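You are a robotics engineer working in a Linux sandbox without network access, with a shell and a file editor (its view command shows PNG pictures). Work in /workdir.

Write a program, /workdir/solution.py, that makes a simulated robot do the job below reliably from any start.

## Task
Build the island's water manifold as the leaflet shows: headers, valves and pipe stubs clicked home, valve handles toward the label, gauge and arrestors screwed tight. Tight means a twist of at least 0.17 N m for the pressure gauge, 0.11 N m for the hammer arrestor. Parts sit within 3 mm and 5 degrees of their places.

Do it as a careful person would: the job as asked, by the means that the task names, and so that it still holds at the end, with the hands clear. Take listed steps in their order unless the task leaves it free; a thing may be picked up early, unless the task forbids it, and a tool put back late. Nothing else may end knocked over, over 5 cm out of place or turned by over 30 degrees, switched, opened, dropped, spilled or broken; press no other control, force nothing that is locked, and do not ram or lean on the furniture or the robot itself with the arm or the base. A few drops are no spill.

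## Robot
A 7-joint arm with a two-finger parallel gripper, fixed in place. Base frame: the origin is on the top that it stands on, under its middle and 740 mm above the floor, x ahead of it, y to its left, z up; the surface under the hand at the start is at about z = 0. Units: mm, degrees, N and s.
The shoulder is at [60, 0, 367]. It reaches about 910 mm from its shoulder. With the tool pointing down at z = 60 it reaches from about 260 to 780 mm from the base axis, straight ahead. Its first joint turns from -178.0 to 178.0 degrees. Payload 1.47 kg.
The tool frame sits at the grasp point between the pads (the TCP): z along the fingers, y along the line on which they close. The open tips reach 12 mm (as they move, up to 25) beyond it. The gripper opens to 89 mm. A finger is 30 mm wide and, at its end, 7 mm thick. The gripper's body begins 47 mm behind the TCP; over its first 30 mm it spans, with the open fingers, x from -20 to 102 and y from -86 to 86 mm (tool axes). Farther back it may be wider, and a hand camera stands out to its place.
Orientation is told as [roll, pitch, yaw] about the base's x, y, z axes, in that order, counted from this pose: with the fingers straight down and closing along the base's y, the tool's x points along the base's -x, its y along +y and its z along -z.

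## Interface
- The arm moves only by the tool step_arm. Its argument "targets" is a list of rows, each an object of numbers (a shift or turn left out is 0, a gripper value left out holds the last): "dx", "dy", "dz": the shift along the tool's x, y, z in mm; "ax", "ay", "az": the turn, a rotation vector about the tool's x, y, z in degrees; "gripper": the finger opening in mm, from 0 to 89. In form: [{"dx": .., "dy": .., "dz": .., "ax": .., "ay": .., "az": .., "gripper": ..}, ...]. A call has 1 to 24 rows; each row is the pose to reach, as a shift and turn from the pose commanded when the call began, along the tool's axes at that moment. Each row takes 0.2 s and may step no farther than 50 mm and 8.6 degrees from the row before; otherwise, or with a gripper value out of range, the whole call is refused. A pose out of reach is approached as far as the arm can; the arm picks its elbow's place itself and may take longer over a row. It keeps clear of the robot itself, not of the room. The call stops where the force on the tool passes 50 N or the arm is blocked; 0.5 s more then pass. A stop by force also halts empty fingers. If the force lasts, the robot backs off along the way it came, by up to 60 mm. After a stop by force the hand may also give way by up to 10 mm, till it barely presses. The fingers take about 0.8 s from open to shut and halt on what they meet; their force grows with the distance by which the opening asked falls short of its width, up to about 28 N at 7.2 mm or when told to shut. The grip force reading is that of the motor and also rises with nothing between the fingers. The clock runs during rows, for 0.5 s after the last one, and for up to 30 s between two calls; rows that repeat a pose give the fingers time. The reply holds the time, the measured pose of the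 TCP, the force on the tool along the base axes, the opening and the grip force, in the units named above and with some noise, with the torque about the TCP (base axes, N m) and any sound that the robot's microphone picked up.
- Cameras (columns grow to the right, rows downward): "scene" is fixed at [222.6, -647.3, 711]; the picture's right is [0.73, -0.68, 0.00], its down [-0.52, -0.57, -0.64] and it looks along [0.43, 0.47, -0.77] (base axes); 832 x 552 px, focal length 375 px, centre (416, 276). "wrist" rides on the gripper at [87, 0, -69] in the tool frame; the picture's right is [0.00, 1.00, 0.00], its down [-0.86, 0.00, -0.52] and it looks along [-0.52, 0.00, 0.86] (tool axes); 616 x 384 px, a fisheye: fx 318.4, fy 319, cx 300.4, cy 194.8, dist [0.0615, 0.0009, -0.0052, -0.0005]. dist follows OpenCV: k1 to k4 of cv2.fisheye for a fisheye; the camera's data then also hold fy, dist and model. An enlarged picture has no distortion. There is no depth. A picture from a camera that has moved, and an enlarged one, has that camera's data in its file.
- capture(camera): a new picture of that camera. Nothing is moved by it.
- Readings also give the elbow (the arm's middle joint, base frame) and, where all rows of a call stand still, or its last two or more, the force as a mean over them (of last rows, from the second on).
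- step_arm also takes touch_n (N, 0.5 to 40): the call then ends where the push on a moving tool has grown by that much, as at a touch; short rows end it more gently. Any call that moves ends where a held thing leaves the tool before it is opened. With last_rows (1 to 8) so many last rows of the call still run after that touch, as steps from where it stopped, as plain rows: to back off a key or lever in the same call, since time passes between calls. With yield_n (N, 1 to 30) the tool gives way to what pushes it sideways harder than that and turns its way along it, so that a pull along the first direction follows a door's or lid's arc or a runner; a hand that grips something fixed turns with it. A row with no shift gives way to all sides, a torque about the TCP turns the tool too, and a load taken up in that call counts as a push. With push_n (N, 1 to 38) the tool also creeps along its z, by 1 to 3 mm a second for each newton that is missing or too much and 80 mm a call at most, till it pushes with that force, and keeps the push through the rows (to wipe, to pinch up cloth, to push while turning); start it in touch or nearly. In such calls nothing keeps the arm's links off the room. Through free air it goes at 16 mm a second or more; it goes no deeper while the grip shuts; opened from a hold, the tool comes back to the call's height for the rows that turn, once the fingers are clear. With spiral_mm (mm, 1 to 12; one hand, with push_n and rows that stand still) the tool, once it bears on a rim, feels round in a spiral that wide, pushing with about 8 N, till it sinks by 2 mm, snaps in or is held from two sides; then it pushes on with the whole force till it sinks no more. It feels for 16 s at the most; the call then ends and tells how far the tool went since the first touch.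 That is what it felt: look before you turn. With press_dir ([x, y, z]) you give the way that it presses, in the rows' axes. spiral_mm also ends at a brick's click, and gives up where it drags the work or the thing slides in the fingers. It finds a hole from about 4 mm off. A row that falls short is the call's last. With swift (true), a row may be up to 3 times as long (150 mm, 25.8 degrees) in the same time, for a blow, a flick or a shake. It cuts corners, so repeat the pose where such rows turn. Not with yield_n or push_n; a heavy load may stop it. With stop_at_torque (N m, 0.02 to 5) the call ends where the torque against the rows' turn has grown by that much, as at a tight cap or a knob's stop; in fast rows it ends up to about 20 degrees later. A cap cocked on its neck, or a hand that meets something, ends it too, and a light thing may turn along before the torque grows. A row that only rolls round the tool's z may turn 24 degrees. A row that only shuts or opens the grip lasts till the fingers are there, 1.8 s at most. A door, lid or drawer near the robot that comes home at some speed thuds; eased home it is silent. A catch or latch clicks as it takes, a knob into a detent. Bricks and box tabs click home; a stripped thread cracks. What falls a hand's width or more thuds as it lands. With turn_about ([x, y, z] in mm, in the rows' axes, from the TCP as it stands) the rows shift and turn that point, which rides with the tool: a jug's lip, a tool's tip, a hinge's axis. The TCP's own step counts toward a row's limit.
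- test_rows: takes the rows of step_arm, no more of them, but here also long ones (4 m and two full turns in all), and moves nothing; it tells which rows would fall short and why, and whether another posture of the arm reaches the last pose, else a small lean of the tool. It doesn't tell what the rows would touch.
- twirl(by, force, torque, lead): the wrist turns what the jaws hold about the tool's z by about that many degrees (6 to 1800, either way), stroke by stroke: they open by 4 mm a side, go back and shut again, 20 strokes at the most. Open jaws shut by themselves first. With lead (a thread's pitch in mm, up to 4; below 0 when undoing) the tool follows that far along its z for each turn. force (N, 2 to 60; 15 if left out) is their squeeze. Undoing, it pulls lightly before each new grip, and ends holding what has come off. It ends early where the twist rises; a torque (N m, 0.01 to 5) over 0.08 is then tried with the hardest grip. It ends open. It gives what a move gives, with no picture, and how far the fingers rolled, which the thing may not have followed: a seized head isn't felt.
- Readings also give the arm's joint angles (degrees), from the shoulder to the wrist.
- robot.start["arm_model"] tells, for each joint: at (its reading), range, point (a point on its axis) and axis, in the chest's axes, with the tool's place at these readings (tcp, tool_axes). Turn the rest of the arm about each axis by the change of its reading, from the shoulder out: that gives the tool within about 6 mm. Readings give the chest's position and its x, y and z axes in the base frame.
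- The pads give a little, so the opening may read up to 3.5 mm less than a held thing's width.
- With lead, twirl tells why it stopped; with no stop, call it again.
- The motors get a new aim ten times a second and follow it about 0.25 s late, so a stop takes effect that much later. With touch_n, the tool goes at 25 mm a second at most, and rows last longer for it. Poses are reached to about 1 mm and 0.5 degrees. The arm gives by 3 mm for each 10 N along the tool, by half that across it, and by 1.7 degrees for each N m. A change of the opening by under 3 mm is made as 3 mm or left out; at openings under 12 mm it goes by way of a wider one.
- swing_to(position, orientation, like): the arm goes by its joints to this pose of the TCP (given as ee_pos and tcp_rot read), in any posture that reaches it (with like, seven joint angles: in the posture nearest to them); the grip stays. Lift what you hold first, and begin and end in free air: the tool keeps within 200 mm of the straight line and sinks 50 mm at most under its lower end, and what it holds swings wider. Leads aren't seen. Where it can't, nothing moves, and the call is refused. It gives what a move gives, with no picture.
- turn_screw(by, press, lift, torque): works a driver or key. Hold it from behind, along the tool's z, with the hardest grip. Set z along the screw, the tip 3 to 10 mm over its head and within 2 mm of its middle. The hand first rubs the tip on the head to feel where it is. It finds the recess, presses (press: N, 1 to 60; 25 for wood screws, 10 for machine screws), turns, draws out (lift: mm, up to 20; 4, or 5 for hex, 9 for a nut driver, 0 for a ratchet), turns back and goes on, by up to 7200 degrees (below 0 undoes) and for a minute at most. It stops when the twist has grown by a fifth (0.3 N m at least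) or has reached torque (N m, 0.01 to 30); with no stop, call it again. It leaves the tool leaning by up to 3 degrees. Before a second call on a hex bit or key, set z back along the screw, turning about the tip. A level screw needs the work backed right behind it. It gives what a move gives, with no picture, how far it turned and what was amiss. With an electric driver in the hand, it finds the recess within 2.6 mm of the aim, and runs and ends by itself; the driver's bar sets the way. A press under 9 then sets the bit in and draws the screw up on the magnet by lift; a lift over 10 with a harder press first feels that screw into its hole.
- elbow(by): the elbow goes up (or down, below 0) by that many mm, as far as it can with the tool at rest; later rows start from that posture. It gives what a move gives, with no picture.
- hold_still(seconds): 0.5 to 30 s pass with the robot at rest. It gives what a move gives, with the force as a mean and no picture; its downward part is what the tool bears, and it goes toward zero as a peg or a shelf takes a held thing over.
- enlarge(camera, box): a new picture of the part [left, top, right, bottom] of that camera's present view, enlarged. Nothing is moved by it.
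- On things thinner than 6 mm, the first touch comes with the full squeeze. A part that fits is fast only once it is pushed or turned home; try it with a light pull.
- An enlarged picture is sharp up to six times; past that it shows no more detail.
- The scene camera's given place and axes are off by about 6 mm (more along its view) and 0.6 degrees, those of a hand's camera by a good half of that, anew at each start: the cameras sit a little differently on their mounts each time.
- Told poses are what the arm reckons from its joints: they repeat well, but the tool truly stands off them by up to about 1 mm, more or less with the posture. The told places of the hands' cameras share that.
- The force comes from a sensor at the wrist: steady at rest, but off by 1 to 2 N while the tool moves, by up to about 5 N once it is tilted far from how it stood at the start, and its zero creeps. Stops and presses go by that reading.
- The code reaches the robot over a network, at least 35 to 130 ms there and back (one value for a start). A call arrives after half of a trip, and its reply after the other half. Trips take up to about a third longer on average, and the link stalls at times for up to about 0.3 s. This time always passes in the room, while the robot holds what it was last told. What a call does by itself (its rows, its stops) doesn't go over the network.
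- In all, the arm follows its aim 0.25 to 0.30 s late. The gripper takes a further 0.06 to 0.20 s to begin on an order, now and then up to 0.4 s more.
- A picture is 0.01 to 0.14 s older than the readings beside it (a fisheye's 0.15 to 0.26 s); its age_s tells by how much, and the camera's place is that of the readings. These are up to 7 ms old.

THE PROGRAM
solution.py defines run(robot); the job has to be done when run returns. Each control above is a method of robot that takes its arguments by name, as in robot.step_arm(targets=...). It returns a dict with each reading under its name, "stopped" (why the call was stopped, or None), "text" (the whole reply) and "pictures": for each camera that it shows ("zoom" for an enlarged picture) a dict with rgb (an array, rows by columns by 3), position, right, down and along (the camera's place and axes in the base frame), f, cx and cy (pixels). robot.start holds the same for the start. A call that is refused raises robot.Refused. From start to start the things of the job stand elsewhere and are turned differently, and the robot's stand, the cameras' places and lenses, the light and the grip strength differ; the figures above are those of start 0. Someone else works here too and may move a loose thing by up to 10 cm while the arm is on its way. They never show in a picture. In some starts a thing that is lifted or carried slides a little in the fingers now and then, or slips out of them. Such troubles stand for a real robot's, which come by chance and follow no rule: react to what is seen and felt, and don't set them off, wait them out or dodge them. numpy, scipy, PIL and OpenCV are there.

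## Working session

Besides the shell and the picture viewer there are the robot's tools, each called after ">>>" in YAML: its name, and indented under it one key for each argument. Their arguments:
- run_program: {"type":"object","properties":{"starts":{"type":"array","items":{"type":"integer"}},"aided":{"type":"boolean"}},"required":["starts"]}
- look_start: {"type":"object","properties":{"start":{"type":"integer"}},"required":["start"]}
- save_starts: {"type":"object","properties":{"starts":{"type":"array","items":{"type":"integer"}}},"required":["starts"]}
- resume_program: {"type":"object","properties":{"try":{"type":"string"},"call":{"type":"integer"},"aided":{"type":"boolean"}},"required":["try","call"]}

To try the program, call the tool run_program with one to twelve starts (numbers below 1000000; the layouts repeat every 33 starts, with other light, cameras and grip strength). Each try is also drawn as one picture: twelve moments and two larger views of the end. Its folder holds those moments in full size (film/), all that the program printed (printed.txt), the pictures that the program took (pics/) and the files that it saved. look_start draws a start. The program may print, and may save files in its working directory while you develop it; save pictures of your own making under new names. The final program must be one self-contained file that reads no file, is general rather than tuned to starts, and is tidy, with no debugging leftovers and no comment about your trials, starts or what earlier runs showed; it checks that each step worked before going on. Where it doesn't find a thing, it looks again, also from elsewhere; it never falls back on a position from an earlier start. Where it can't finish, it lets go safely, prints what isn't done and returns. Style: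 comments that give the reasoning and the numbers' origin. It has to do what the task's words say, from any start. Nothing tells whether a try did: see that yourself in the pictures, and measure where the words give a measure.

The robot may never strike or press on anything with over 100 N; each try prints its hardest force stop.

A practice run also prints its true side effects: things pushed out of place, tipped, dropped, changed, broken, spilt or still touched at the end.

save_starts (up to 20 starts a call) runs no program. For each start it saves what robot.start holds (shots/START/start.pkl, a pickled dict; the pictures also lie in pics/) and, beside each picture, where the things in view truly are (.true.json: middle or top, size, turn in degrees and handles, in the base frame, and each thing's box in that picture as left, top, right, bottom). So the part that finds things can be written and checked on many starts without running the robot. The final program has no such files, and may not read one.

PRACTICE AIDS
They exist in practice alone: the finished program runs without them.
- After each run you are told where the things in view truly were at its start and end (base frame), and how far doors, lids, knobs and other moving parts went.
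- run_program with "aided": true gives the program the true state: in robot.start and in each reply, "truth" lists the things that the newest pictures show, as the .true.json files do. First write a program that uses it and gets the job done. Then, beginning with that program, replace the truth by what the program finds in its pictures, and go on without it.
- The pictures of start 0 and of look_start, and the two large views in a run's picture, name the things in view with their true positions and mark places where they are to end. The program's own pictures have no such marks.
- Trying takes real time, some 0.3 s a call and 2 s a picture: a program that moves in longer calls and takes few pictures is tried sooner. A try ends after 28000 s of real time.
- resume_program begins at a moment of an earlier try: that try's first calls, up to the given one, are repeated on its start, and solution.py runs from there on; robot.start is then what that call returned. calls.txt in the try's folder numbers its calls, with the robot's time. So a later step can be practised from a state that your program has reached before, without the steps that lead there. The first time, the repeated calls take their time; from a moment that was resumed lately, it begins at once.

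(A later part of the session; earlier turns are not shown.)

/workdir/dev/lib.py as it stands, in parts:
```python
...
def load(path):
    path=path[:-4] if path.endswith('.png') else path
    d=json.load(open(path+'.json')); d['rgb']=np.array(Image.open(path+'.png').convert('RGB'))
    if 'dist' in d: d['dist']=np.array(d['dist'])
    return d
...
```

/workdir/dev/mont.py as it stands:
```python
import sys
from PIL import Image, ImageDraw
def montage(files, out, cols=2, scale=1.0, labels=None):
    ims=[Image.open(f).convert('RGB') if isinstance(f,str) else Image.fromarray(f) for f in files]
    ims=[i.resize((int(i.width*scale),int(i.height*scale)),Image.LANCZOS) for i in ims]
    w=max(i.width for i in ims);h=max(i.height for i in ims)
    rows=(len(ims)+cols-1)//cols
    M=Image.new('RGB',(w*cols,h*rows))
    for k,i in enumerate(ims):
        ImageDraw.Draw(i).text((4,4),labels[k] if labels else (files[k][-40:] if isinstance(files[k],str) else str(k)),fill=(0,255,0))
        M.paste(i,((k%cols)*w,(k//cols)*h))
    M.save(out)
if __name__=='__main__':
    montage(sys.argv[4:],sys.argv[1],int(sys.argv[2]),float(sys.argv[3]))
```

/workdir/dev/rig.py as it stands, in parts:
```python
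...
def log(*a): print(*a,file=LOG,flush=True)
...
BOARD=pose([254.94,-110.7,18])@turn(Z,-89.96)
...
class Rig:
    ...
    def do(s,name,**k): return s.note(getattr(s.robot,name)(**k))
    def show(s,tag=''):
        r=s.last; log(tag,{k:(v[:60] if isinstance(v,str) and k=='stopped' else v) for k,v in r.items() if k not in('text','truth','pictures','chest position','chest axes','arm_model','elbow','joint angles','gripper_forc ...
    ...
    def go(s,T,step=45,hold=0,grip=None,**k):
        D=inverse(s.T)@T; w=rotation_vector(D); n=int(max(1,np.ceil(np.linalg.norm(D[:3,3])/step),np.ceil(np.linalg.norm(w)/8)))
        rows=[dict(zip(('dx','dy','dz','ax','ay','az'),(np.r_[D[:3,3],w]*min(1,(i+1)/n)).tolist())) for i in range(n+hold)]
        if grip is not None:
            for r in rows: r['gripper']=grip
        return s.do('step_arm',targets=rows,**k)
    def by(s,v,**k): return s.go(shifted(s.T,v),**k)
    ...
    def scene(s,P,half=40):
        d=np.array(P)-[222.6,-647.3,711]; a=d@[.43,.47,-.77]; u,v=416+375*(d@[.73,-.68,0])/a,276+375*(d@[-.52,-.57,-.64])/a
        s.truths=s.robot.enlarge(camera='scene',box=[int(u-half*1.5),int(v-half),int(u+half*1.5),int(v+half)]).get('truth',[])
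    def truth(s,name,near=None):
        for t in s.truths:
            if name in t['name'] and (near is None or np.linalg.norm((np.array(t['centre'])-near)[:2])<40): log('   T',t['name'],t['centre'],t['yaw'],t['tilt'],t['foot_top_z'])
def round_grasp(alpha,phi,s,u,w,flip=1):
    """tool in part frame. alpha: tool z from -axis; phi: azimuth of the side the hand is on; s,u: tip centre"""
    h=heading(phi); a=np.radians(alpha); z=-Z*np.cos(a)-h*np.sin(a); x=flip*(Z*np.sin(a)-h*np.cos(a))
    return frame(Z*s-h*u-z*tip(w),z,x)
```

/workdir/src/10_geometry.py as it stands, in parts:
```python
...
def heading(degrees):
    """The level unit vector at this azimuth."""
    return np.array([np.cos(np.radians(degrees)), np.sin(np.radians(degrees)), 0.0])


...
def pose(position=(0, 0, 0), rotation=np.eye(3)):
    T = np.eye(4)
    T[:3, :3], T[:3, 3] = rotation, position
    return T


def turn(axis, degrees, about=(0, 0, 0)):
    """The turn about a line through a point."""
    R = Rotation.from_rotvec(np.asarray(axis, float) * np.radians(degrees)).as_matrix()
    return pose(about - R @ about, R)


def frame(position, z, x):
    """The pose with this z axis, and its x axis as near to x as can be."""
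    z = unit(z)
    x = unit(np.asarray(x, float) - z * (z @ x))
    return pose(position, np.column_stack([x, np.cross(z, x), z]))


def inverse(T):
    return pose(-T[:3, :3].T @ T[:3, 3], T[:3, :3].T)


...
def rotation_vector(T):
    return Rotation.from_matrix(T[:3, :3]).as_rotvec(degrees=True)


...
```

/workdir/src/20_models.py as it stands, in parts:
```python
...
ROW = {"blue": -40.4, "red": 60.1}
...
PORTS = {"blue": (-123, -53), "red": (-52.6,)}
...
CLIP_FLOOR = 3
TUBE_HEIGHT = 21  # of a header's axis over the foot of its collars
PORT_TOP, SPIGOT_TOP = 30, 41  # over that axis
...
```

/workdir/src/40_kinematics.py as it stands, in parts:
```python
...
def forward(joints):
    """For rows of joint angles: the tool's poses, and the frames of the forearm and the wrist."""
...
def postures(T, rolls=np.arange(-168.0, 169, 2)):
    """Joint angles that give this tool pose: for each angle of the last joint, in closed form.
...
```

```bash
cd /workdir; cat src/30_vision.py src/40_kinematics.py
```

```text
# ---------------------------------------------------------------------------------------------
# Seeing
# ---------------------------------------------------------------------------------------------

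def colour_share(colour, rgb):
    """How much (0 to 1) white-balanced pixels look like this material.

    Measured hues: red -5 to 8, copper 12 to 26, brass 33 to 46, blue near 215. Wood shares the
    hue of brass, but its saturation stays under 0.5; the bench's stays under 0.2.
    """
    hsv = cv2.cvtColor(np.float32(rgb).reshape(1, -1, 3), cv2.COLOR_RGB2HSV).reshape(rgb.shape)
    hue, saturation, value = (hsv[..., 0] + 60) % 360 - 60, hsv[..., 1], hsv[..., 2]
    hues, saturations = {
        "blue": ((185, 200, 235, 250), (0.17, 0.35, 1.1, 1.2)),
        "red": ((-30, -15, 7, 12), (0.22, 0.42, 1.1, 1.2)),
        "copper": ((7, 12, 26, 31), (0.30, 0.50, 1.1, 1.2)),
        "brass": ((25, 31, 52, 62), (0.46, 0.58, 1.1, 1.2)),
        "wood": ((22, 28, 42, 52), (0.17, 0.27, 0.52, 0.62)),
        "grey": ((-99, -98, 398, 399), (-1, -0.9, 0.17, 0.28)),
    }[colour]
    return (ramp(hue, *hues[:2]) * ramp(hue, hues[3], hues[2])
            * ramp(saturation, *saturations[:2]) * ramp(saturation, saturations[3], saturations[2])
            * ramp(value, 12, 30))


def edge_share(colour, inside, outside):
    """How much (0 to 1) a pair of colours looks like the rim of a piece of this material."""
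    light_in, light_out = inside.mean(-1) + 4, outside.mean(-1) + 4
    if colour == "black":
        return ramp(light_in / light_out, 0.93, 0.7) * ramp(np.ptp(inside, axis=-1), 40, 22)
    if colour == "white":
        paler = ramp(inside.min(-1) / (outside.min(-1) + 4), 1.05, 1.3)
        return paler * colour_share("grey", inside)
    own, other = colour_share(colour, inside), colour_share(colour, outside)
    if colour in ("copper", "brass"):
        # Glare on metal is no rim, but metal in glare against a darker ground is one.
        other = np.maximum(other, ramp(light_out / light_in, 1.15, 1.5) * ramp(light_out, 170, 215))
        own = np.maximum(own, 0.5 * ramp(light_in, 205, 235))
    return np.clip(own - other, 0, 1)


class View:
    """A picture of the wrist camera, with its place corrected by the calibration."""

    def __init__(self, picture, mount=np.eye(4), grey=np.ones(3), hand=None):
        axes = np.column_stack([picture["right"], picture["down"], picture["along"]])
        self.told = pose(picture["position"], Rotation.from_matrix(axes).as_matrix())
        self.pose = self.told @ mount
        self.focal = np.array([picture["f"], picture.get("fy", picture["f"])])
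        self.centre = np.array([picture["cx"], picture["cy"]]) - 0.5  # pixels count from a corner
        self.bend = picture.get("dist")
        self.rgb = np.float32(picture["rgb"] / grey)
        self.smooth = cv2.GaussianBlur(self.rgb, (0, 0), 0.8)
        self.size = np.array(self.rgb.shape[1::-1])
        self.hand = [hand] if hand else []  # (solids, pose) of the fingers, which hide things
        self.maps = {}

    @property
    def eye(self):
        return self.pose[:3, 3]

    def bent(self, angle):
        """OpenCV's fisheye model: the factor by which it stretches an angle off the axis."""
        return np.polyval(np.r_[self.bend[::-1], 1], angle * angle)

    def pixels(self, points):
        own = (np.asarray(points, float) - self.eye) @ self.pose[:3, :3]
        if self.bend is None:
            return own[..., :2] / np.maximum(own[..., 2:], 1) * self.focal + self.centre
        off = np.hypot(own[..., 0], own[..., 1]) + 1e-9
        angle = np.minimum(np.arctan2(off, own[..., 2]), 1.5)
        return own[..., :2] * (angle * self.bent(angle) / off)[..., None] * self.focal + self.centre

    def rays(self, pixels):
        flat = (np.asarray(pixels, float) - self.centre) / self.focal
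        if self.bend is not None:
            off = np.linalg.norm(flat, axis=-1) + 1e-9
            angle = off
            for _ in range(6):
                angle = off / self.bent(angle)
            flat = flat * (np.tan(angle) / off)[..., None]
        return unit(np.concatenate([flat, np.ones_like(flat[..., :1])], -1)) @ self.pose[:3, :3].T

    def on_level(self, pixels, height):
        rays = self.rays(pixels)
        return self.eye + rays * ((height - self.eye[2]) / np.minimum(rays[..., 2:], -0.01))

    def shows(self, pixels, margin=3):
        return ((pixels >= margin) & (pixels < self.size - 1 - margin)).all(-1)

    def colours(self, pixels):
        at = [pixels[..., 1], pixels[..., 0]]
        return np.stack([map_coordinates(self.smooth[..., c], at, order=1, mode="nearest")
                         for c in range(3)], -1)


class Outline:
    """The points of a thing's outline that a view should show, and where it does show them."""

    def __init__(self, view, solids, T, others=()):
        self.view = view
        bodies = [(solids, T)] + list(others) + view.hand
        palette = np.array([solid.colour for group, _ in bodies for solid in group] + [""])
        to_camera = inverse(view.pose) @ T
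        spacing = max(1.5, np.sqrt(sum(solid.radius for solid in solids)) / 7)
        points, tangents, owners = [np.zeros((0, 3))], [np.zeros((0, 3))], [np.zeros(0, int)]
        for number, solid in enumerate(solids):
            own = carry(to_camera, solid.corners)
            if solid.colour == "plain" or own[:, 2].min() < 10:
                continue
            rim = solid.corners[cv2.convexHull(np.float32(own[:, :2] / own[:, 2:]),
                                               returnPoints=False)[:, 0]]
            sides = np.roll(rim, -1, 0) - rim
            ends = np.cumsum(np.linalg.norm(sides, axis=1))
            at = np.arange(spacing / 2, ends[-1], spacing)
            side = np.searchsorted(ends, at)
            points.append(rim[side] + sides[side] - unit(sides[side]) * (ends[side] - at)[:, None])
            tangents.append(unit(sides[side]))
            owners.append(np.full(len(at), number))
        points, tangents, owners = map(np.concatenate, (points, tangents, owners))
        world = carry(T, points)
        pixels = view.pixels(world)
        along = view.pixels(world + 0.2 * tangents @ T[:3, :3].T) - pixels
        normals = unit(along[:, ::-1] * [1, -1])
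        depth = np.linalg.norm(world - view.eye, axis=1)
        scale = view.focal[0] / depth  # pixels per mm
        nudge = normals * np.maximum(0.7 * scale, 1.0)[:, None]
        _, inner = first_hit(bodies, view.eye, view.rays(pixels - nudge))
        beyond, outer = first_hit(bodies, view.eye, view.rays(pixels + nudge))
        # An edge that runs along the line of sight is short in the picture, and counts less.
        weights = np.linalg.norm(along, axis=1) / (0.2 * scale)
        keep = ((inner == owners) & (beyond > depth - 1.5) & (palette[outer] != palette[owners])
                & view.shows(pixels) & (weights > 0.2))
        self.points, self.normals, self.scale = points[keep], normals[keep], scale[keep]
        self.weights, self.palette, self.expected = weights[keep], palette[owners[keep]], pixels[keep]
        self.found, self.strength = self.expected, np.zeros(keep.sum())

    def search(self, reach):
        """Looks across the outline, this many mm each way, for the rim of each piece."""
        if not len(self.points):
            return self
        half = max(3.0, reach * np.median(self.scale))
        step = max(0.5, half / 24)
        offsets = np.arange(-np.ceil(half / step), np.ceil(half / step) + 1) * step
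        gap = int(np.ceil(max(1.5, 0.35 * np.median(self.scale)) / step))
        wide = np.arange(-len(offsets) // 2 + 1 - gap, len(offsets) // 2 + 1 + gap) * step
        line = self.view.colours(self.expected[:, None] + wide[:, None] * self.normals[:, None])
        inside, outside = line[:, :-2 * gap], line[:, 2 * gap:]
        share = np.zeros(inside.shape[:2])
        for colour in set(self.palette):
            rows = self.palette == colour
            share[rows] = edge_share(colour, inside[rows], outside[rows])
        slope = np.linalg.norm(np.gradient(line, axis=1), axis=2)[:, gap:-gap]
        merit = share * np.sqrt(slope) * np.exp(-0.5 * (offsets / half) ** 2)
        rows, best = np.arange(len(line)), merit.argmax(1)
        # The materials tell which rim it is; the steepest change of colour tells just where.
        window = np.clip(best[:, None] + np.arange(-gap, gap + 1), 0, len(offsets) - 1)
        steep = slope[rows[:, None], window]
        steep = np.maximum(steep - 0.6 * steep.max(1, keepdims=True), 1e-9)
        offset = (offsets[window] * steep).sum(1) / steep.sum(1)
        self.found = self.expected + offset[:, None] * self.normals
        self.strength = ramp(share[rows, best], 0.1, 0.5) * self.view.shows(self.found)
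        return self

    def misfit(self, T):
        """How far (mm) each point of the outline lies from the rim that was found."""
        off = self.view.pixels(carry(T, self.points)) - self.found
        return (off * self.normals).sum(1) / self.scale

    def trust(self, T, tolerance):
        tolerance = np.maximum(tolerance, 0.5 / self.scale)
        return self.weights * self.strength / (1 + (self.misfit(T) / tolerance) ** 2)


def refine(outlines, place, doubts, tolerance, start):
    """Gauss-Newton on the numbers that place(numbers) turns into a pose; doubts are their priors."""
    def misfits(numbers):
        T = place(numbers)
        return np.concatenate([outline.misfit(T) for outline in outlines])

    numbers = start.copy()
    for _ in range(3):
        slopes = np.column_stack([misfits(numbers + 0.01 * e) for e in np.eye(len(numbers))])
        now, T = misfits(numbers), place(numbers)
        slopes = (slopes - now[:, None]) / 0.01
        # Neighbouring points err together, so each is worth only a part of a measurement.
        trust = 0.5 * np.concatenate([outline.trust(T, tolerance) for outline in outlines])
        prior = 1 / np.asarray(doubts, float) ** 2
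        numbers -= np.linalg.solve(slopes.T @ (slopes * trust[:, None]) + np.diag(prior),
                                   slopes.T @ (now * trust) + prior * numbers)
    return numbers


def support(outlines, T):
    """The share of the outline along which the pictures show a rim."""
    total = sum(outline.weights.sum() for outline in outlines)
    met = sum((outline.weights * outline.strength
               * (np.abs(outline.misfit(T)) < np.maximum(0.8, 1.3 / outline.scale))).sum()
              for outline in outlines)
    return met / total if total > 12 else 0.0


def fit(views, solids, T, freedoms, reach, others=()):
    """Moves a model till its outline lies on the pictures' rims. Returns its pose and support.

    A freedom is (axis, point, doubt): a shift along the axis if point is None, else a turn.
    """
    def place(numbers):
        moved = T
        for (axis, point, _), number in zip(freedoms, numbers):
            moved = (pose(axis * number) if point is None else turn(axis, number, point)) @ moved
        return moved

    numbers = np.zeros(len(freedoms))
    reaches = [reach] + [r for r in reach * 0.6 ** np.arange(8) if r > 1.5] + [1.5]
    for r in reaches:
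        outlines = [Outline(view, solids, place(numbers), others).search(r) for view in views]
        numbers = refine(outlines, place, [f[2] for f in freedoms], r / 4, numbers)
    return place(numbers), support(outlines, place(numbers))


# ---------------------------------------------------------------------------------------------
# The arm's kinematics (link vectors and ranges as robot.start["arm_model"] gives them)
# ---------------------------------------------------------------------------------------------

SHOULDER = np.array([60.0, 0, 367])
UPPER_ARM = np.array([52.5, 0, 293])
FOREARM = np.array([-77.5, 0, 342.5])
WRIST_TO_TOOL = np.array([-76, 0, 246.8])
RANGES = np.array([[-175, 175], [-116, 118], [-175, 175], [-3, 181], [-175, 175], [-95, 178],
                   [-175, 175]])
FINGERS_DOWN = pose(rotation=np.diag([-1.0, 1, -1]))  # where roll, pitch and yaw count from


def about(axis, radians):
    """Rotation matrices about the y (1) or z (2) axis, for an array of angles."""
    a, b = (axis + 1) % 3, (axis + 2) % 3
    R = np.zeros(np.shape(radians) + (3, 3))
    R[..., axis, axis] = 1
    R[..., a, a] = R[..., b, b] = np.cos(radians)
    R[..., b, a] = np.sin(radians)
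    R[..., a, b] = -R[..., b, a]
    return R


def forward(joints):
    """For rows of joint angles: the tool's poses, and the frames of the forearm and the wrist."""
    a = np.radians(np.atleast_2d(joints)).T
    upper = about(2, a[0]) @ about(1, a[1]) @ about(2, a[2])
    fore = upper @ about(1, a[3])
    wrist = fore @ about(2, a[4]) @ about(1, a[5])
    frames = np.tile(np.eye(4), (3, a.shape[1], 1, 1))
    frames[:, :, :3, :3] = wrist @ about(2, a[6] + np.pi), fore, wrist
    frames[1, :, :3, 3] = SHOULDER + upper @ UPPER_ARM
    frames[2, :, :3, 3] = frames[1, :, :3, 3] + fore @ FOREARM
    frames[0, :, :3, 3] = frames[2, :, :3, 3] + wrist @ WRIST_TO_TOOL
    return frames


def postures(T, rolls=np.arange(-168.0, 169, 2)):
    """Joint angles that give this tool pose: for each angle of the last joint, in closed form.

    The last joint fixes the wrist's centre, its distance from the shoulder fixes the elbow's
    angle, and the arm then swivels till the forearm stands square to the sixth joint's axis.
    """
    wrist = T[:3, :3] @ about(2, -np.radians(rolls) - np.pi)
    span = T[:3, 3] - wrist @ WRIST_TO_TOOL - SHOULDER
    upper, fore = np.linalg.norm(UPPER_ARM), np.linalg.norm(FOREARM)
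    cosine = ((span ** 2).sum(1) - upper ** 2 - fore ** 2) / (2 * upper * fore)
    bend = (np.arccos(np.clip(cosine, -1, 1)) + np.arctan2(UPPER_ARM[0], UPPER_ARM[2])
            - np.arctan2(FOREARM[0], FOREARM[2]))
    elbow = about(1, bend)
    own_span = unit(UPPER_ARM + elbow @ FOREARM)
    own_side = np.cross(Y, own_span)
    own = np.stack([own_span, own_side, np.cross(own_span, own_side)], 1)
    span, hinge = unit(span), wrist[:, :, 1]
    lean = (hinge * span).sum(1)
    across = unit(hinge - lean[:, None] * span)
    swivel = -(elbow[:, :, 2] * own_span).sum(1) * lean / (
        (elbow[:, :, 2] * own_side).sum(1) * (hinge * across).sum(1) + 1e-9)
    real = (np.abs(cosine) < 1) & (np.abs(swivel) < 1)
    rest = np.sqrt(np.clip(1 - swivel ** 2, 0, 1))[:, None] * np.cross(span, across)
    found = []
    for side in (swivel[:, None] * across + rest, swivel[:, None] * across - rest):
        A = np.stack([span, side, np.cross(span, side)], 2) @ own
        B = (A @ elbow).transpose(0, 2, 1) @ wrist
        for s in (1, -1):
            found.append(np.column_stack([
                np.arctan2(s * A[:, 1, 2], s * A[:, 0, 2]), s * np.arccos(np.clip(A[:, 2, 2], -1, 1)),
                np.arctan2(s * A[:, 2, 1], -s * A[:, 2, 0]), bend, np.arctan2(-B[:, 0, 1], B[:, 1, 1]),
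                np.arctan2(-B[:, 2, 0], B[:, 2, 2]), np.radians(rolls)])[real])
    joints = np.degrees(np.vstack(found))
    return joints[allowed(joints)]


def allowed(joints):
    """Within range, and not of the kinds that swing_to refuses: elbow far back, hand folded in."""
    return ((room(joints).min(1) > 2) & (joints[:, 1] > -33) & (joints[:, 1] < 85)
            & (np.abs(joints[:, 2]) < 100) & (joints[:, 5] < 120))


def room(joints):
    """Degrees left to the nearer end of each joint's range."""
    return np.minimum(joints - RANGES[:, 0], RANGES[:, 1] - joints)


def strain(joints):
    """Low for an easy posture: elbow up, wrist not flipped, no joint near its end, not stretched."""
    return ((joints[:, 2] / 50) ** 2 + (joints[:, 4] / 110) ** 2 + ramp(joints[:, 3], 50, 25) * 4
            + (ramp(room(joints), 14, 0) ** 2).sum(1) * 4)
```

```bash
cd /workdir; cat dev/rig.py dev/lib.py dev/exp.sh; cat /tmp/e2.py
```

```text
LOG=open('log.txt','w')
np.set_printoptions(precision=1,suppress=True,linewidth=200)
def log(*a): print(*a,file=LOG,flush=True)
FIX=pose([0.89,1.23,-4.72],Rotation.from_rotvec([0.14,-0.23,-0.22],degrees=True).as_matrix())
BOARD=pose([254.94,-110.7,18])@turn(Z,-89.96)
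def tip(w): return np.sqrt(55**2-(w/2-9)**2)-30
class Rig:
    def __init__(s,robot): s.robot=robot; s.note(robot.start) if 'ee_pos' in robot.start else s.do('hold_still',seconds=.5)
    def note(s,r):
        s.last=r; s.T=pose(r['ee_pos'],Rotation.from_euler('xyz',r['tcp_rot'],degrees=True).as_matrix())@FINGERS_DOWN; s.q=np.array(r['joint angles']); return r
    def do(s,name,**k): return s.note(getattr(s.robot,name)(**k))
    def show(s,tag=''):
        r=s.last; log(tag,{k:(v[:60] if isinstance(v,str) and k=='stopped' else v) for k,v in r.items() if k not in('text','truth','pictures','chest position','chest axes','arm_model','elbow','joint angles','gripper_force',"joints allow a turn about the tool's z of") and v is not None and not k.startswith('stopped in')})
    def hop(s,q):
        T=forward(q)[0,0]
        s.do('swing_to',position=T[:3,3].tolist(),orientation=Rotation.from_matrix((T@FINGERS_DOWN)[:3,:3]).as_euler('xyz',degrees=True).tolist(),like=q.tolist())
    def hops(s,q,depth=0):
        try: s.hop(q)
        except s.robot.Refused:
            log('refused',depth,s.q,q)
            if depth>2: raise
            s.hops((s.q+q)/2,depth+1); s.hops(q,depth+1)
    def swing(s,T,grip=None):
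        if grip is not None: s.grip(grip)
        Q=postures(T); q=Q[np.argmin(strain(Q)+(abs(Q-s.q).max(1)/200))]; q0=s.q
        def line(q):
            q0=s.q.copy(); n=int(np.ceil(abs(q-q0).max()/45))
            for i in range(1,n+1):
                s.hops(q0+(q-q0)*i/n)
        if abs(q-q0).max()>35:
            for v in (q0.copy(),q.copy()): v[1]=min(v[1],-15); v[3]=110; line(v)
        line(q)
        if np.linalg.norm(s.T[:3,3]-T[:3,3])>5: s.go(T)
        assert np.linalg.norm(s.T[:3,3]-T[:3,3])<5
        log('swing',q,s.q-q,s.T[:3,3]-T[:3,3])
    def go(s,T,step=45,hold=0,grip=None,**k):
        D=inverse(s.T)@T; w=rotation_vector(D); n=int(max(1,np.ceil(np.linalg.norm(D[:3,3])/step),np.ceil(np.linalg.norm(w)/8)))
        rows=[dict(zip(('dx','dy','dz','ax','ay','az'),(np.r_[D[:3,3],w]*min(1,(i+1)/n)).tolist())) for i in range(n+hold)]
        if grip is not None:
            for r in rows: r['gripper']=grip
        return s.do('step_arm',targets=rows,**k)
    def by(s,v,**k): return s.go(shifted(s.T,v),**k)
    def grip(s,w): return s.do('step_arm',targets=[{'gripper':w}])
    def push(s,f,n=5,**k): return s.do('step_arm',targets=[{}]*n,push_n=f,press_dir=(s.T[:3,:3].T@-Z).tolist(),**k)
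    def zoom(s,P,half):
        cam=s.T@pose([87,0,-69],np.c_[[0,1,0],[-.856,0,-.517],[-.517,0,.856]]); v=carry(inverse(cam),P); r=np.hypot(*v[:2]); c=np.array([300,195])+v[:2]/r*np.arctan2(r,v[2])*318; h=min(half/np.linalg.norm(v)*318,190)
        c=np.clip(c,h,[616-h,384-h]); r=s.robot.enlarge(camera='wrist',box=[int(c[0]-h),int(c[1]-h),int(c[0]+h),int(c[1]+h)]); s.truths=r.get('truth',[])
        return View(r['pictures']['zoom'],FIX,np.array([1.04,1,.94]))
    def scene(s,P,half=40):
        d=np.array(P)-[222.6,-647.3,711]; a=d@[.43,.47,-.77]; u,v=416+375*(d@[.73,-.68,0])/a,276+375*(d@[-.52,-.57,-.64])/a
        s.truths=s.robot.enlarge(camera='scene',box=[int(u-half*1.5),int(v-half),int(u+half*1.5),int(v+half)]).get('truth',[])
    def truth(s,name,near=None):
        for t in s.truths:
            if name in t['name'] and (near is None or np.linalg.norm((np.array(t['centre'])-near)[:2])<40): log('   T',t['name'],t['centre'],t['yaw'],t['tilt'],t['foot_top_z'])
def round_grasp(alpha,phi,s,u,w,flip=1):
    """tool in part frame. alpha: tool z from -axis; phi: azimuth of the side the hand is on; s,u: tip centre"""
    h=heading(phi); a=np.radians(alpha); z=-Z*np.cos(a)-h*np.sin(a); x=flip*(Z*np.sin(a)-h*np.cos(a))
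    return frame(Z*s-h*u-z*tip(w),z,x)
import sys,glob,json,pickle,os
sys.path.insert(0,'/workdir/dev')
import numpy as np
from PIL import Image
from mont import montage
np.set_printoptions(precision=2,suppress=True,linewidth=170)
for _f in sorted(glob.glob('/workdir/src/*.py')):
    exec(compile(open(_f).read(),_f,'exec'))
def load(path):
    path=path[:-4] if path.endswith('.png') else path
    d=json.load(open(path+'.json')); d['rgb']=np.array(Image.open(path+'.png').convert('RGB'))
    if 'dist' in d: d['dist']=np.array(d['dist'])
    return d
def fixpose(f): return pose(f[:3],Rotation.from_rotvec(f[3:6],degrees=True).as_matrix())
def draw(view,things,im=None,scale=1,reach=1.5,colour=None):
    if im is None: im=cv2.resize(np.uint8(np.clip(view.rgb,0,255)),None,fx=scale,fy=scale,interpolation=cv2.INTER_CUBIC)
    for solids,T in things:
        o=Outline(view,solids,T).search(reach)
        if not len(o.points): continue
        good=(o.strength>.5)&(abs(o.misfit(T))<np.maximum(.8,1.3/o.scale))
        for p,g in zip((o.expected+.5)*scale-.5,good): cv2.circle(im,(int(p[0]*8),int(p[1]*8)),8 if view.bend is None else 4,colour or ((0,255,0) if g else (255,0,255)),-1,cv2.LINE_AA,3)
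    return im
def ortho(s,O,U,V,ur,vr,sc,grid=10):
    u=np.arange(ur[0],ur[1],1/sc);v=np.arange(vr[1],vr[0],-1/sc)
    P=np.array(O)+u[None,:,None]*np.array(U)+v[:,None,None]*np.array(V)
    m=s.pixels(P).astype(np.float32); im=np.uint8(np.clip(cv2.remap(s.rgb,m[...,0],m[...,1],cv2.INTER_CUBIC),0,255))
    if grid:
        o=im.copy()
        for g in np.arange(np.ceil(ur[0]/grid)*grid,ur[1],grid): x=int(round((g-ur[0])*sc)); cv2.line(o,(x,0),(x,len(v)),(0,255,0),1)
        for g in np.arange(np.ceil(vr[0]/grid)*grid,vr[1],grid): y=int(round((vr[1]-g)*sc)); cv2.line(o,(0,y),(len(u),y),(0,255,0),1)
        im=cv2.addWeighted(im,.7,o,.3,0); k=max(1,int(np.ceil(35/(grid*sc))))*grid
        for g in np.arange(np.ceil(ur[0]/k)*k,ur[1],k): cv2.putText(im,f'{g:.0f}',(int((g-ur[0])*sc)+1,len(v)-3),0,.4,(255,255,0))
        for g in np.arange(np.ceil(vr[0]/k)*k,vr[1],k): cv2.putText(im,f'{g:.0f}',(1,int((vr[1]-g)*sc)-1),0,.4,(255,255,0))
    return im
def shapefit(views,build,par,place,pp,doubts=None,reaches=(4,3,2,1.5,1.5),mountfree=False,log=True):
    """fit shape parameters (dict) and pose parameters (array; place(pp)->T, may set view poses)"""
    from scipy.optimize import least_squares
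    keys=list(par); x0=np.r_[[par[k] for k in keys],pp]; x=x0.copy(); n=len(keys)
    for r in reaches:
        S=build(dict(zip(keys,x[:n]))); T=place(x[n:])
        os_=[Outline(v,S,T).search(r) for v in views]
        C=np.vstack([s.corners for s in S]); D=[]
        for i in range(n):
            y=x[:n].copy(); y[i]+=.01; D.append((np.vstack([s.corners for s in build(dict(zip(keys,y)))])-C)/.01)
        D=np.array(D); own=np.concatenate([[i]*len(s.corners) for i,s in enumerate(S)]); col=np.array([S[i].colour for i in own])
        M=[]
        for o in os_:
            m=np.zeros((n,len(o.points),3))
            for j,p in enumerate(o.points):
                best=(9,)
                for i,s in enumerate(S):
                    if s.colour!=o.palette[j] or abs((s.planes[:,:3]@p+s.planes[:,3]).max())>.05: continue
                    idx=np.where(own==i)[0]; d=C[idx]-p; L=np.linalg.norm(d,axis=1)+1e-9; c=(d/L[:,None])@(d/L[:,None]).T
                    a,b=np.unravel_index(c.argmin(),c.shape)
                    if c[a,b]<best[0]: best=(c[a,b],idx[a],idx[b],L[b]/(L[a]+L[b]))
                if len(best)>1: m[:,j]=D[:,best[1]]*best[3]+D[:,best[2]]*(1-best[3])
            M.append(m)
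        base=[o.points.copy() for o in os_]; xb=x.copy()
        def res(y):
            T=place(y[n:]); out=[]
            for o,b,m in zip(os_,base,M):
                o.points=b+np.tensordot(y[:n]-xb[:n],m,1); out.append(o.misfit(T)*np.sqrt(o.weights*o.strength*np.minimum(1,o.scale/2)))
            return np.concatenate(out+[(y-x0)*.03])
        s=least_squares(res,x,loss='cauchy',f_scale=r/6); x=s.x
    print({k:round(float(v),2) for k,v in zip(keys,x[:n])},x[n:],'support',round(support(os_,place(x[n:])),2),'med',np.median(abs(s.fun[s.fun!=0])).round(3))
    return build(dict(zip(keys,x[:n]))),place(x[n:]),x[n:]
#!/bin/bash
cd /workdir; cat src/10_geometry.py src/20_models.py src/30_vision.py src/40_kinematics.py dev/rig.py $1 > solution.py
import re
def run(robot):
    a=Rig(robot); np.set_printoptions(precision=1)
    def test(Ts):
        rows=[]
        for T in Ts:
            D=inverse(a.T)@T; rows.append(dict(zip(('dx','dy','dz','ax','ay','az'),np.r_[D[:3,3],rotation_vector(D)].tolist())))
        return robot.test_rows(targets=rows)['text']
    G=round_grasp(0,0,0,0,50)
    S=BOARD@pose([PORTS['blue'][0],ROW['blue'],CLIP_FLOOR+TUBE_HEIGHT+PORT_TOP+25.5])@turn(Z,270)
    a.go(shifted(S@G,[0,0,40]),hold=2); a.show('over')
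    for z in (100,110,120,130,140,160):
        o=[]
        for h in (-20,0,20,40,60,80,100,120):
            P=[214.5,12.3,z]
            t=test([frame([214.5,12.3,200],-Z,heading(0)),frame([260,12.3,200],-Z,heading(h)),frame([260,12.3,z],-Z,heading(h)),frame([230,12.3,z],-Z,heading(h))]+[frame([x,12.3,z],-Z,heading(h)) for x in range(226,190,-2)])
            m=re.search(r'row (\d+)',t); o.append((str(226-2*(int(m[1])-6))+('b' if 'body' in t else 'j')) if m else 'ok')
        log(z,*o)
    a.go(shifted(S@G,[0,0,15]),hold=2); a.show('over'); log(a.q,(S@G)[:3,3]); a.zoom(S[:3,3],50); a.truth('gauge')
    a.by([0,0,-30],step=3,touch_n=4); a.show('touch'); a.push(8); a.show('push'); a.scene(S[:3,3],25); a.truth('pressure')
    a.do('hold_still',seconds=.5); assert a.T[2,3]<(S@G)[2,3]+2
    for i in range(2):
        r=a.do('twirl',by=1800,force=15,torque=.25,lead=1.4); a.show('twirl'); log(a.q); a.scene(S[:3,3],25); a.truth('pressure')
    a.by([0,0,100]); a.do('hold_still',seconds=.5)
```

View /workdir/start0/pics/000_scene.png

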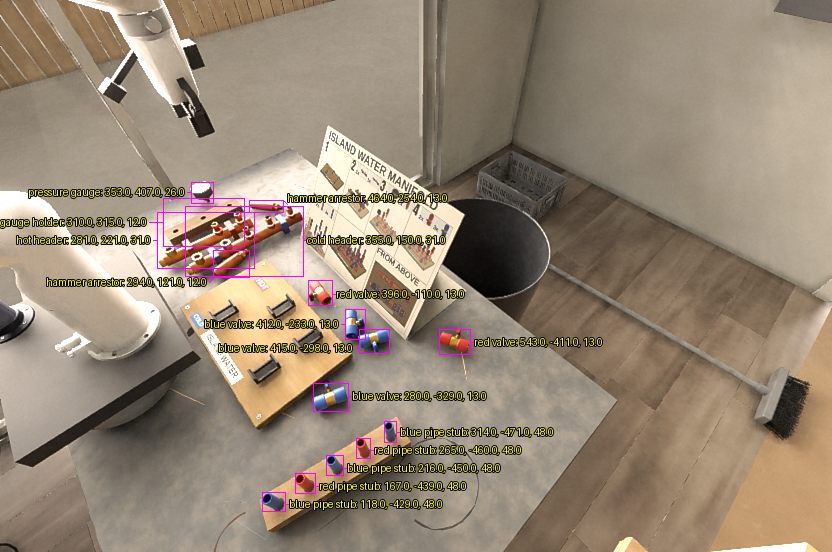

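```bash
cd /workdir; cat runs/021_start0/log.txt; tail -20 runs/019_start0/calls.txt; ls runs/021_start0 runs/021_start0/pics; python3 -c "
import json;d=json.load(open('shots/0/pics/000_scene.true.json'))
for t in (d if isinstance(d,list) else d.get('things',d)): print(t)
"
```

```text
over {'t': 110.2, 'ee_pos': [214.2, 12.9, 160.2], 'tcp_rot': [0.0, -0.4, 179.9], 'force': [0.1, 0.1, -0.3], 'mean force': [0.1, -0.09, -1.45], 'torque': [-0.02, 0.01, -0.01], 'width': 50.0}
100 214b 202b 198b 198b 198b 232j 232j 232j
110 230b 218j 220b 220b 232j 232j 232j 232j
120 230b 230b 230b 232j 232j 232j 232j 232j
130 230b ok ok 232j 232j 232j 232j 232j
140 ok ok ok 232j 232j 232j 232j 232j
160 ok ok ok ok ok 200b 204b 196b
over {'t': 114.6, 'ee_pos': [214.3, 12.5, 134.6], 'tcp_rot': [0.2, 0.0, -179.8], 'force': [-0.3, 0.3, -0.8], 'mean force': [0.01, -0.24, -1.29], 'torque': [-0.04, -0.05, 0.0], 'width': 50.0}
[ -58.3  -12.    53.1  163.6 -157.6  -25.4  153.5] [214.5  12.3 120.1]
   T pressure gauge [216.0, 12.0, 112.0] -59.0 0 [86.0, 137.0]
   T gauge holder [310.0, 315.0, 12.0] -90.0 0 [0.0, 24.0]
touch {'stopped': "stopped in row 6: the arm was blocked (arm near the robot's ", 't': 116.3, 'ee_pos': [213.7, 12.0, 124.3], 'tcp_rot': [0.2, 0.0, -179.7], 'force': [-0.1, 0.1, -0.8], 'torque': [-0.01, -0.01, 0.0], 'width': 50.0, 'stops so far': 1}
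push {'stopped': "stopped in row 3: the arm was blocked (arm near the robot's ", 't': 117.3, 'ee_pos': [213.6, 12.5, 122.3], 'tcp_rot': [0.2, 0.0, -179.7], 'force': [0.0, 0.1, -0.6], 'mean force': [-0.07, -0.01, -0.76], 'torque': [-0.02, 0.0, 0.0], 'width': 50.0, 'stops so far': 2}
   T pressure gauge [215.0, 12.0, 100.0] -59.0 0 [74.0, 125.0]
52 78.0 s step_arm
53 79.6 s step_arm
54 81.1 s swing_to
55 83.2 s swing_to
56 84.8 s swing_to
57 86.3 s swing_to
58 88.7 s swing_to
59 90.7 s step_arm
60 92.7 s step_arm
61 94.3 s step_arm
62 96.4 s swing_to
63 98.8 s swing_to
64 100.4 s swing_to
65 101.6 s swing_to
66 103.0 s swing_to
67 104.5 s swing_to
68 105.8 s swing_to
69 106.9 s swing_to
70 107.9 s swing_to
71 108.8 s swing_to
runs/021_start0:
calls.txt
film
film.png
log.txt
pics
printed.txt
solution.py

runs/021_start0/pics:
144_zoom.json
144_zoom.png
147_zoom.json
147_zoom.png
{'name': 'cold header', 'centre': [355.0, 150.0, 31.0], 'size': [308.0, 40.0, 62.0], 'yaw': -2.0, 'tilt': 0, 'foot_top_z': [0.0, 62.0], 'box': [185, 206, 303, 276]}
{'name': 'hot header', 'centre': [281.0, 221.0, 31.0], 'size': [236.0, 40.0, 62.0], 'yaw': -4.0, 'tilt': 0, 'foot_top_z': [0.0, 62.0], 'box': [157, 212, 254, 268]}
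{'name': 'hammer arrestor', 'centre': [294.0, 121.0, 12.0], 'size': [25.0, 25.0, 98.0], 'yaw': -80.0, 'tilt': 90, 'foot_top_z': [-6.0, 30.0], 'box': [213, 250, 249, 277]}
{'name': 'hammer arrestor', 'centre': [464.0, 254.0, 13.0], 'size': [25.0, 25.0, 98.0], 'yaw': -53.0, 'tilt': 90, 'foot_top_z': [0.0, 25.0], 'box': [249, 200, 283, 212]}
{'name': 'pressure gauge', 'centre': [353.0, 407.0, 26.0], 'size': [50.0, 50.0, 51.0], 'yaw': -11.0, 'tilt': 0, 'foot_top_z': [0.0, 51.0], 'box': [191, 182, 213, 203]}
{'name': 'blue valve', 'centre': [415.0, -298.0, 13.0], 'size': [28.0, 40.0, 60.0], 'yaw': 64.0, 'tilt': 90, 'foot_top_z': [-2.0, 29.0], 'box': [359, 329, 389, 353]}
{'name': 'blue valve', 'centre': [280.0, -329.0, 13.0], 'size': [28.0, 40.0, 60.0], 'yaw': -110.0, 'tilt': 90, 'foot_top_z': [-2.0, 29.0], 'box': [313, 383, 348, 411]}
{'name': 'blue valve', 'centre': [412.0, -233.0, 13.0], 'size': [28.0, 40.0, 60.0], 'yaw': 144.0, 'tilt': 90, 'foot_top_z': [-2.0, 29.0], 'box': [345, 309, 365, 339]}
{'name': 'red valve', 'centre': [543.0, -411.0, 13.0], 'size': [28.0, 40.0, 60.0], 'yaw': -157.0, 'tilt': 90, 'foot_top_z': [-2.0, 29.0], 'box': [439, 329, 470, 354]}
{'name': 'red valve', 'centre': [396.0, -110.0, 13.0], 'size': [28.0, 40.0, 60.0], 'yaw': -5.0, 'tilt': 90, 'foot_top_z': [-2.0, 29.0], 'box': [308, 280, 332, 305]}
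{'name': 'blue pipe stub', 'centre': [118.0, -429.0, 48.0], 'size': [16.0, 16.0, 80.0], 'yaw': -102.0, 'tilt': 0, 'foot_top_z': [8.0, 88.0], 'box': [262, 492, 285, 511]}
{'name': 'blue pipe stub', 'centre': [216.0, -450.0, 48.0], 'size': [16.0, 16.0, 80.0], 'yaw': -102.0, 'tilt': 0, 'foot_top_z': [8.0, 88.0], 'box': [326, 455, 343, 475]}
{'name': 'blue pipe stub', 'centre': [314.0, -471.0, 48.0], 'size': [16.0, 16.0, 80.0], 'yaw': -102.0, 'tilt': 0, 'foot_top_z': [8.0, 88.0], 'box': [384, 421, 396, 442]}
{'name': 'red pipe stub', 'centre': [167.0, -439.0, 48.0], 'size': [16.0, 16.0, 80.0], 'yaw': -102.0, 'tilt': 0, 'foot_top_z': [8.0, 88.0], 'box': [295, 473, 315, 493]}
{'name': 'red pipe stub', 'centre': [265.0, -460.0, 48.0], 'size': [16.0, 16.0, 80.0], 'yaw': -102.0, 'tilt': 0, 'foot_top_z': [8.0, 88.0], 'box': [356, 438, 370, 458]}
{'name': 'gauge holder', 'centre': [310.0, 315.0, 12.0], 'size': [44.0, 200.0, 24.0], 'yaw': -90.0, 'tilt': 0, 'foot_top_z': [0.0, 24.0], 'box': [163, 198, 244, 246]}
```

```bash
cd /workdir; cat > /tmp/t.py <<'E'
from lib import *
np.set_printoptions(precision=0)
for P in ([214.5,12.3,150],[214.5,12.3,130],[214.5,12.3,120],[214.5,12.3,105],[214.5,-58,170]):
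    Q=postures(frame(P,-Z,heading(90)),np.arange(-168.,169,4))
    print(P,len(Q))
    for q in Q[np.argsort(Q[:,6])][::2]: print('  ',q,forward(q)[1,0,:3,3])
E
cd dev; python3 /tmp/t.py 2>&1 | head -90 || true; cd /workdir; PYTHONPATH=dev python3 /tmp/t.py | head -90; python3 -c "
import pickle;d=pickle.load(open('shots/0/start.pkl','rb'));print(d['arm_model'])"
```

```text
Traceback (most recent call last):
  File "/tmp/t.py", line 1, in <module>
    from lib import *
ModuleNotFoundError: No module named 'lib'
{'at': [62.24, -32.9, -32.04, 137.57, -17.63, 71.98, -139.84], 'range': [[-175.0, 175.0], [-116.0, 118.0], [-175.0, 175.0], [-3.0, 181.0], [-175.0, 175.0], [-95.0, 178.0], [-175.0, 175.0]], 'point': [[60.0, 0.0, 0.0], [60.0, 0.0, 0.0], [-14.1, -140.8, 246.0], [27.9, -120.7, 270.2], [309.5, 86.0, 234.6], [309.5, 86.0, 234.6], [367.7, 135.0, 137.6]], 'axis': [[0.0, 0.0, 1.0], [-0.8849, 0.4658, 0.0], [-0.253, -0.4807, 0.8396], [-0.5427, 0.789, 0.2882], [0.7271, 0.613, -0.3091], [-0.6446, 0.7646, 0.0001], [0.0002, 0.0003, -1.0]], 'slides': [False, False, False, False, False, False, False], 'tcp': [367.7, 135.0, -12.2], 'tool_axes': [[-1.0, 0.0006, -0.0002], [0.0006, 1.0, 0.0003], [0.0002, 0.0003, -1.0]]}Traceback (most recent call last):
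  File "/tmp/t.py", line 1, in <module>
    from lib import *
  File "/workdir/dev/lib.py", line 8, in <module>
    exec(compile(open(_f).read(),_f,'exec'))
    ~~~~^^^^^^^^^^^^^^^^^^^^^^^^^^^^^^^^^^^^
  File "/workdir/src/10_geometry.py", line 3, in <module>
    import cv2
ModuleNotFoundError: No module named 'cv2'
```

```bash
cd /workdir; echo $PYTHONPATH; cat > dev/py <<'E'
#!/bin/bash
PYTHONPATH=/workdir/dev:$PYTHONPATH exec python3 "$@"
E
chmod +x dev/py; dev/py /tmp/t.py | head -90
```

```text
[214.5, 12.3, 150] 28
   [ -76.  -31.   60.  167. -134.  -38.   32.] [ 73. 134. 632.]
   [ -71.  -26.   57.  166. -140.  -35.   40.] [ 68. 110. 643.]
   [ -65.  -21.   54.  165. -146.  -33.   48.] [ 65.  89. 651.]
   [ -58.  -18.   50.  164. -152.  -31.   56.] [ 63.  71. 656.]
   [ -50.  -15.   44.  163. -158.  -29.   64.] [ 62.  54. 660.]
   [ -40.  -13.   37.  163. -164.  -29.   72.] [ 62.  39. 662.]
   [ -27.  -11.   26.  162. -170.  -28.   80.] [ 63.  25. 664.]
   [ 34. -11. -25. 162. 170. -28. 108.] [ 66. -22. 664.]
   [ 48. -12. -36. 163. 165. -28. 116.] [ 68. -36. 662.]
   [ 58. -15. -44. 163. 159. -29. 124.] [ 71. -51. 660.]
   [ 66. -18. -49. 164. 153. -31. 132.] [ 74. -67. 657.]
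   [ 73. -21. -54. 165. 147. -32. 140.] [ 78. -85. 652.]
   [ 79. -25. -57. 166. 141. -35. 148.] [  84. -105.  645.]
   [ 84. -30. -60. 167. 135. -38. 156.] [  93. -127.  634.]
[214.5, 12.3, 130] 35
   [ -73.   85.   95.  175.   95.  -85. -168.] [ 194. -264.  398.]
   [ -85.  -32.   69.  170. -124.  -37.   20.] [ 98. 145. 624.]
   [ -82.  -26.   67.  169. -130.  -32.   28.] [ 92. 117. 639.]
   [ -78.  -22.   65.  167. -137.  -29.   36.] [ 89.  96. 647.]
   [ -74.  -18.   63.  166. -143.  -27.   44.] [ 87.  78. 653.]
   [ -70.  -15.   61.  165. -149.  -26.   52.] [ 86.  62. 657.]
   [ -64.  -12.   58.  164. -155.  -24.   60.] [ 86.  49. 659.]
   [ -57.   -9.   53.  163. -161.  -24.   68.] [ 86.  37. 661.]
   [ -46.   -7.   45.  163. -167.  -23.   76.] [ 86.  26. 662.]
   [ -30.   -6.   31.  162. -172.  -23.   84.] [ 87.  15. 663.]
   [ 54.  -7. -43. 163. 168. -23. 112.] [ 90. -20. 662.]
   [ 65.  -9. -52. 163. 162. -24. 120.] [ 91. -31. 661.]
   [ 73. -12. -57. 164. 156. -24. 128.] [ 93. -43. 660.]
   [ 78. -14. -61. 165. 150. -25. 136.] [ 95. -55. 657.]
   [ 83. -17. -63. 166. 144. -27. 144.] [ 98. -70. 654.]
   [ 87. -21. -65. 167. 138. -29. 152.] [103. -87. 648.]
   [ 90. -26. -67. 168. 131. -32. 160.] [ 109. -108.  640.]
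   [ 94. -32. -69. 170. 125. -36. 168.] [ 118. -133.  627.]
[214.5, 12.3, 120] 36
   [ -73.   78.   93.  175.   94.  -79. -168.] [ 193. -259.  429.]
   [ -89.  -31.   73.  171. -120.  -35.   16.] [108. 140. 625.]
   [ -86.  -25.   71.  169. -127.  -30.   24.] [103. 112. 640.]
   [ -84.  -20.   70.  168. -134.  -27.   32.] [100.  90. 648.]
   [ -81.  -17.   69.  167. -140.  -25.   40.] [ 98.  73. 653.]
   [ -78.  -14.   69.  165. -146.  -23.   48.] [ 98.  59. 656.]
   [ -75.  -11.   68.  164. -152.  -22.   56.] [ 98.  47. 658.]
   [ -71.   -9.   66.  164. -158.  -21.   64.] [ 98.  37. 660.]
   [ -65.   -6.   63.  163. -164.  -21.   72.] [ 99.  27. 661.]
   [ -55.   -4.   54.  163. -170.  -20.   80.] [ 99.  18. 661.]
   [ 62.  -4. -53. 163. 170. -20. 108.] [102. -11. 662.]
   [ 73.  -6. -62. 163. 165. -21. 116.] [102. -19. 661.]
   [ 80.  -8. -66. 164. 159. -21. 124.] [103. -29. 660.]
   [ 84. -11. -68. 164. 153. -22. 132.] [105. -39. 659.]
   [ 87. -13. -69. 165. 147. -23. 140.] [106. -51. 657.]
   [ 90. -16. -69. 166. 141. -25. 148.] [109. -64. 653.]
   [ 92. -20. -70. 168. 135. -27. 156.] [113. -80. 649.]
   [ 95. -24. -71. 169. 128. -30. 164.] [ 119. -100.  641.]
[214.5, 12.3, 105] 60
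   [ -72.   56.   93.  175.   97.  -57. -168.] [ 184. -214.  533.]
   [ 81.  81. -87. 175. -87. -81.  -4.] [156. 279. 409.]
   [  83.   36.  -99.  173. -108.  -37.    4.] [130. 158. 609.]
   [ -95.  -26.   78.  172. -116.  -29.   12.] [121. 116. 634.]
   [ -94.  -21.   78.  170. -124.  -25.   20.] [117.  91. 645.]
   [ -93.  -17.   79.  169. -131.  -22.   28.] [116.  72. 650.]
   [  87.   14.  -99.  167. -137.  -20.   36.] [115.  59. 653.]
   [ -94.  -13.   82.  166. -140.  -20.   40.] [116.  53. 655.]
   [  86.   11.  -96.  166. -143.  -19.   44.] [116.  48. 655.]
   [ -95.  -10.   85.  165. -146.  -18.   48.] [116.  43. 656.]
   [  85.    9.  -93.  165. -149.  -18.   52.] [116.  39. 657.]
   [ -96.   -8.   89.  164. -152.  -18.   56.] [117.  35. 657.]
   [  82.    7.  -89.  164. -155.  -17.   60.] [117.  31. 658.]
   [ -99.   -6.   94.  164. -158.  -17.   64.] [117.  27. 658.]
   [  79.    6.  -83.  163. -161.  -17.   68.] [118.  24. 658.]
   [  76.    5.  -79.  163. -164.  -17.   72.] [118.  21. 658.]
   [  67.    3.  -67.  162. -170.  -17.   80.] [119.  15. 658.]
   [-56.   3.  65. 162. 170. -17. 108.] [120.  -5. 658.]
   [-66.   4.  77. 163. 165. -17. 116.] [121. -11. 658.]
   [111.  -5. -98. 163. 162. -17. 120.] [121. -14. 658.]
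   [-71.   6.  85. 163. 159. -17. 124.] [121. -17. 658.]
   [-73.   7.  88. 164. 156. -17. 128.] [121. -21. 658.]
   [-74.   8.  90. 164. 153. -18. 132.] [121. -24. 657.]
   [105.  -9. -88. 165. 150. -18. 136.] [122. -28. 657.]
   [104. -10. -86. 165. 147. -18. 140.] [122. -32. 656.]
   [-77.  11.  96. 166. 144. -19. 144.] [122. -37. 656.]
   [103. -12. -82. 166. 141. -19. 148.] [123. -42. 655.]
   [103. -13. -81. 167. 138. -20. 152.] [124. -48. 654.]
   [102. -15. -80. 168. 135. -21. 156.] [125. -54. 653.]
   [103. -18. -79. 169. 128. -23. 164.] [128. -69. 649.]
[214.5, -58, 170] 24
   [ -98.  -32.   58.  164. -138.  -43.   12.] [123. 125. 630.]
   [ -92.  -27.   55.  163. -144.  -39.   20.] [107. 105. 642.]
   [ -86.  -23.   51.  162. -150.  -37.   28.] [ 94.  86. 650.]
   [ -78.  -19.   45.  161. -156.  -35.   36.] [ 83.  69. 656.]
   [ -68.  -16.   39.  160. -162.  -34.   44.] [ 74.  52. 660.]
```

```bash
cd /workdir; sed -i "s/v\[:60\] if isinstance/v[:170] if isinstance/" dev/rig.py; cat > /tmp/e2.py <<'E'
import re,traceback
def run(robot):
    try: run2(robot)
    except Exception: log(traceback.format_exc()[-600:])
def run2(robot):
    a=Rig(robot); np.set_printoptions(precision=1); log(a.q,a.T[:3,3])
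    def test(Ts):
        rows=[]
        for T in Ts:
            D=inverse(a.T)@T; rows.append(dict(zip(('dx','dy','dz','ax','ay','az'),np.r_[D[:3,3],rotation_vector(D)].tolist())))
        return robot.test_rows(targets=rows)['text']
    G=round_grasp(0,0,0,0,50)
    S=BOARD@pose([PORTS['blue'][0],ROW['blue'],CLIP_FLOOR+TUBE_HEIGHT+PORT_TOP+25.5])@turn(Z,270)
    P=(S@G)[:3,3]
    a.go(frame(P+[0,0,50],-Z,heading(50)),hold=2); a.show('over'); log(a.q)
    a.do('elbow',by=100); a.show('elbow'); log(a.q)
    for h in (0,30,60,90,110):
        log(h,test([frame(P+[0,0,50],-Z,heading(h))]+[frame(P+[0,0,z],-Z,heading(h)) for z in range(15,-25,-2)])[:330])
    a.go(frame(P+[0,0,15],-Z,heading(50)),hold=2); a.show('over'); log(a.q)
    a.do('elbow',by=100); a.show('elbow'); log(a.q)
    a.by([0,0,-30],step=3,touch_n=4); a.show('touch'); log(a.q); a.scene(S[:3,3],25); a.truth('pressure')
E
dev/exp.sh /tmp/e2.py
```

```text
(no output)
```

>>> resume_program:
  try: "019_start0"
  call: 71
  aided: true

```text
start 0: the program ran to its end; ended at 117 s after 11 calls; force stops 0; side effects: water gauge is still touched; picture: runs/022_start0/film.png
truly, at the start (base frame, mm): cold header middle [355.0, 150.0, 31.0], turned -2.0 degrees; hot header middle [281.0, 221.0, 31.0], turned -4.0 degrees; hammer arrestor middle [294.0, 121.0, 12.0], turned -80.0 degrees; hammer arrestor middle [464.0, 254.0, 13.0], turned -53.0 degrees; pressure gauge middle [353.0, 407.0, 26.0], turned -11.0 degrees; blue valve middle [415.0, -298.0, 13.0], turned 64.0 degrees; blue valve middle [280.0, -329.0, 13.0], turned -110.0 degrees; blue valve middle [412.0, -233.0, 13.0], turned 144.0 degrees; red valve middle [543.0, -411.0, 13.0], turned -157.0 degrees; red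 valve middle [396.0, -110.0, 13.0], turned -5.0 degrees; blue pipe stub middle [118.0, -429.0, 48.0], turned -102.0 degrees; blue pipe stub middle [216.0, -450.0, 48.0], turned -102.0 degrees; blue pipe stub middle [314.0, -471.0, 48.0], turned -102.0 degrees; red pipe stub middle [167.0, -439.0, 48.0], turned -102.0 degrees; red pipe stub middle [265.0, -460.0, 48.0], turned -102.0 degrees; gauge holder middle [310.0, 315.0, 12.0], turned -90.0 degrees
truly, at the end (base frame, mm): cold header middle [215.0, -104.0, 52.0], turned -90.0 degrees; hot header middle [315.0, -140.0, 52.0], turned -90.0 degrees; hammer arrestor middle [294.0, 121.0, 12.0], turned -80.0 degrees; hammer arrestor middle [464.0, 254.0, 13.0], turned -53.0 degrees; pressure gauge middle [215.0, 13.0, 92.0], turned -10.0 degrees; blue valve middle [415.0, -298.0, 13.0], turned 64.0 degrees; blue valve middle [280.0, -329.0, 13.0], turned -110.0 degrees; blue valve middle [412.0, -233.0, 13.0], turned 144.0 degrees; red valve middle [543.0, -411.0, 13.0], turned -157.0 degrees; red valve middle [396.0, -110.0, 13.0], turned -5.0 degrees; blue pipe stub middle [118.0, -429.0, 48.0], turned -102.0 degrees; blue pipe stub middle [216.0, -450.0, 48.0], turned -102.0 degrees; blue pipe stub middle [314.0, -471.0, 48.0], turned -102.0 degrees; red pipe stub middle [167.0, -439.0, 48.0], turned -102.0 degrees; red pipe stub middle [265.0, -460.0, 48.0], turned -102.0 degrees; gauge holder middle [310.0, 315.0, 12.0], turned -90.0 degrees
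```

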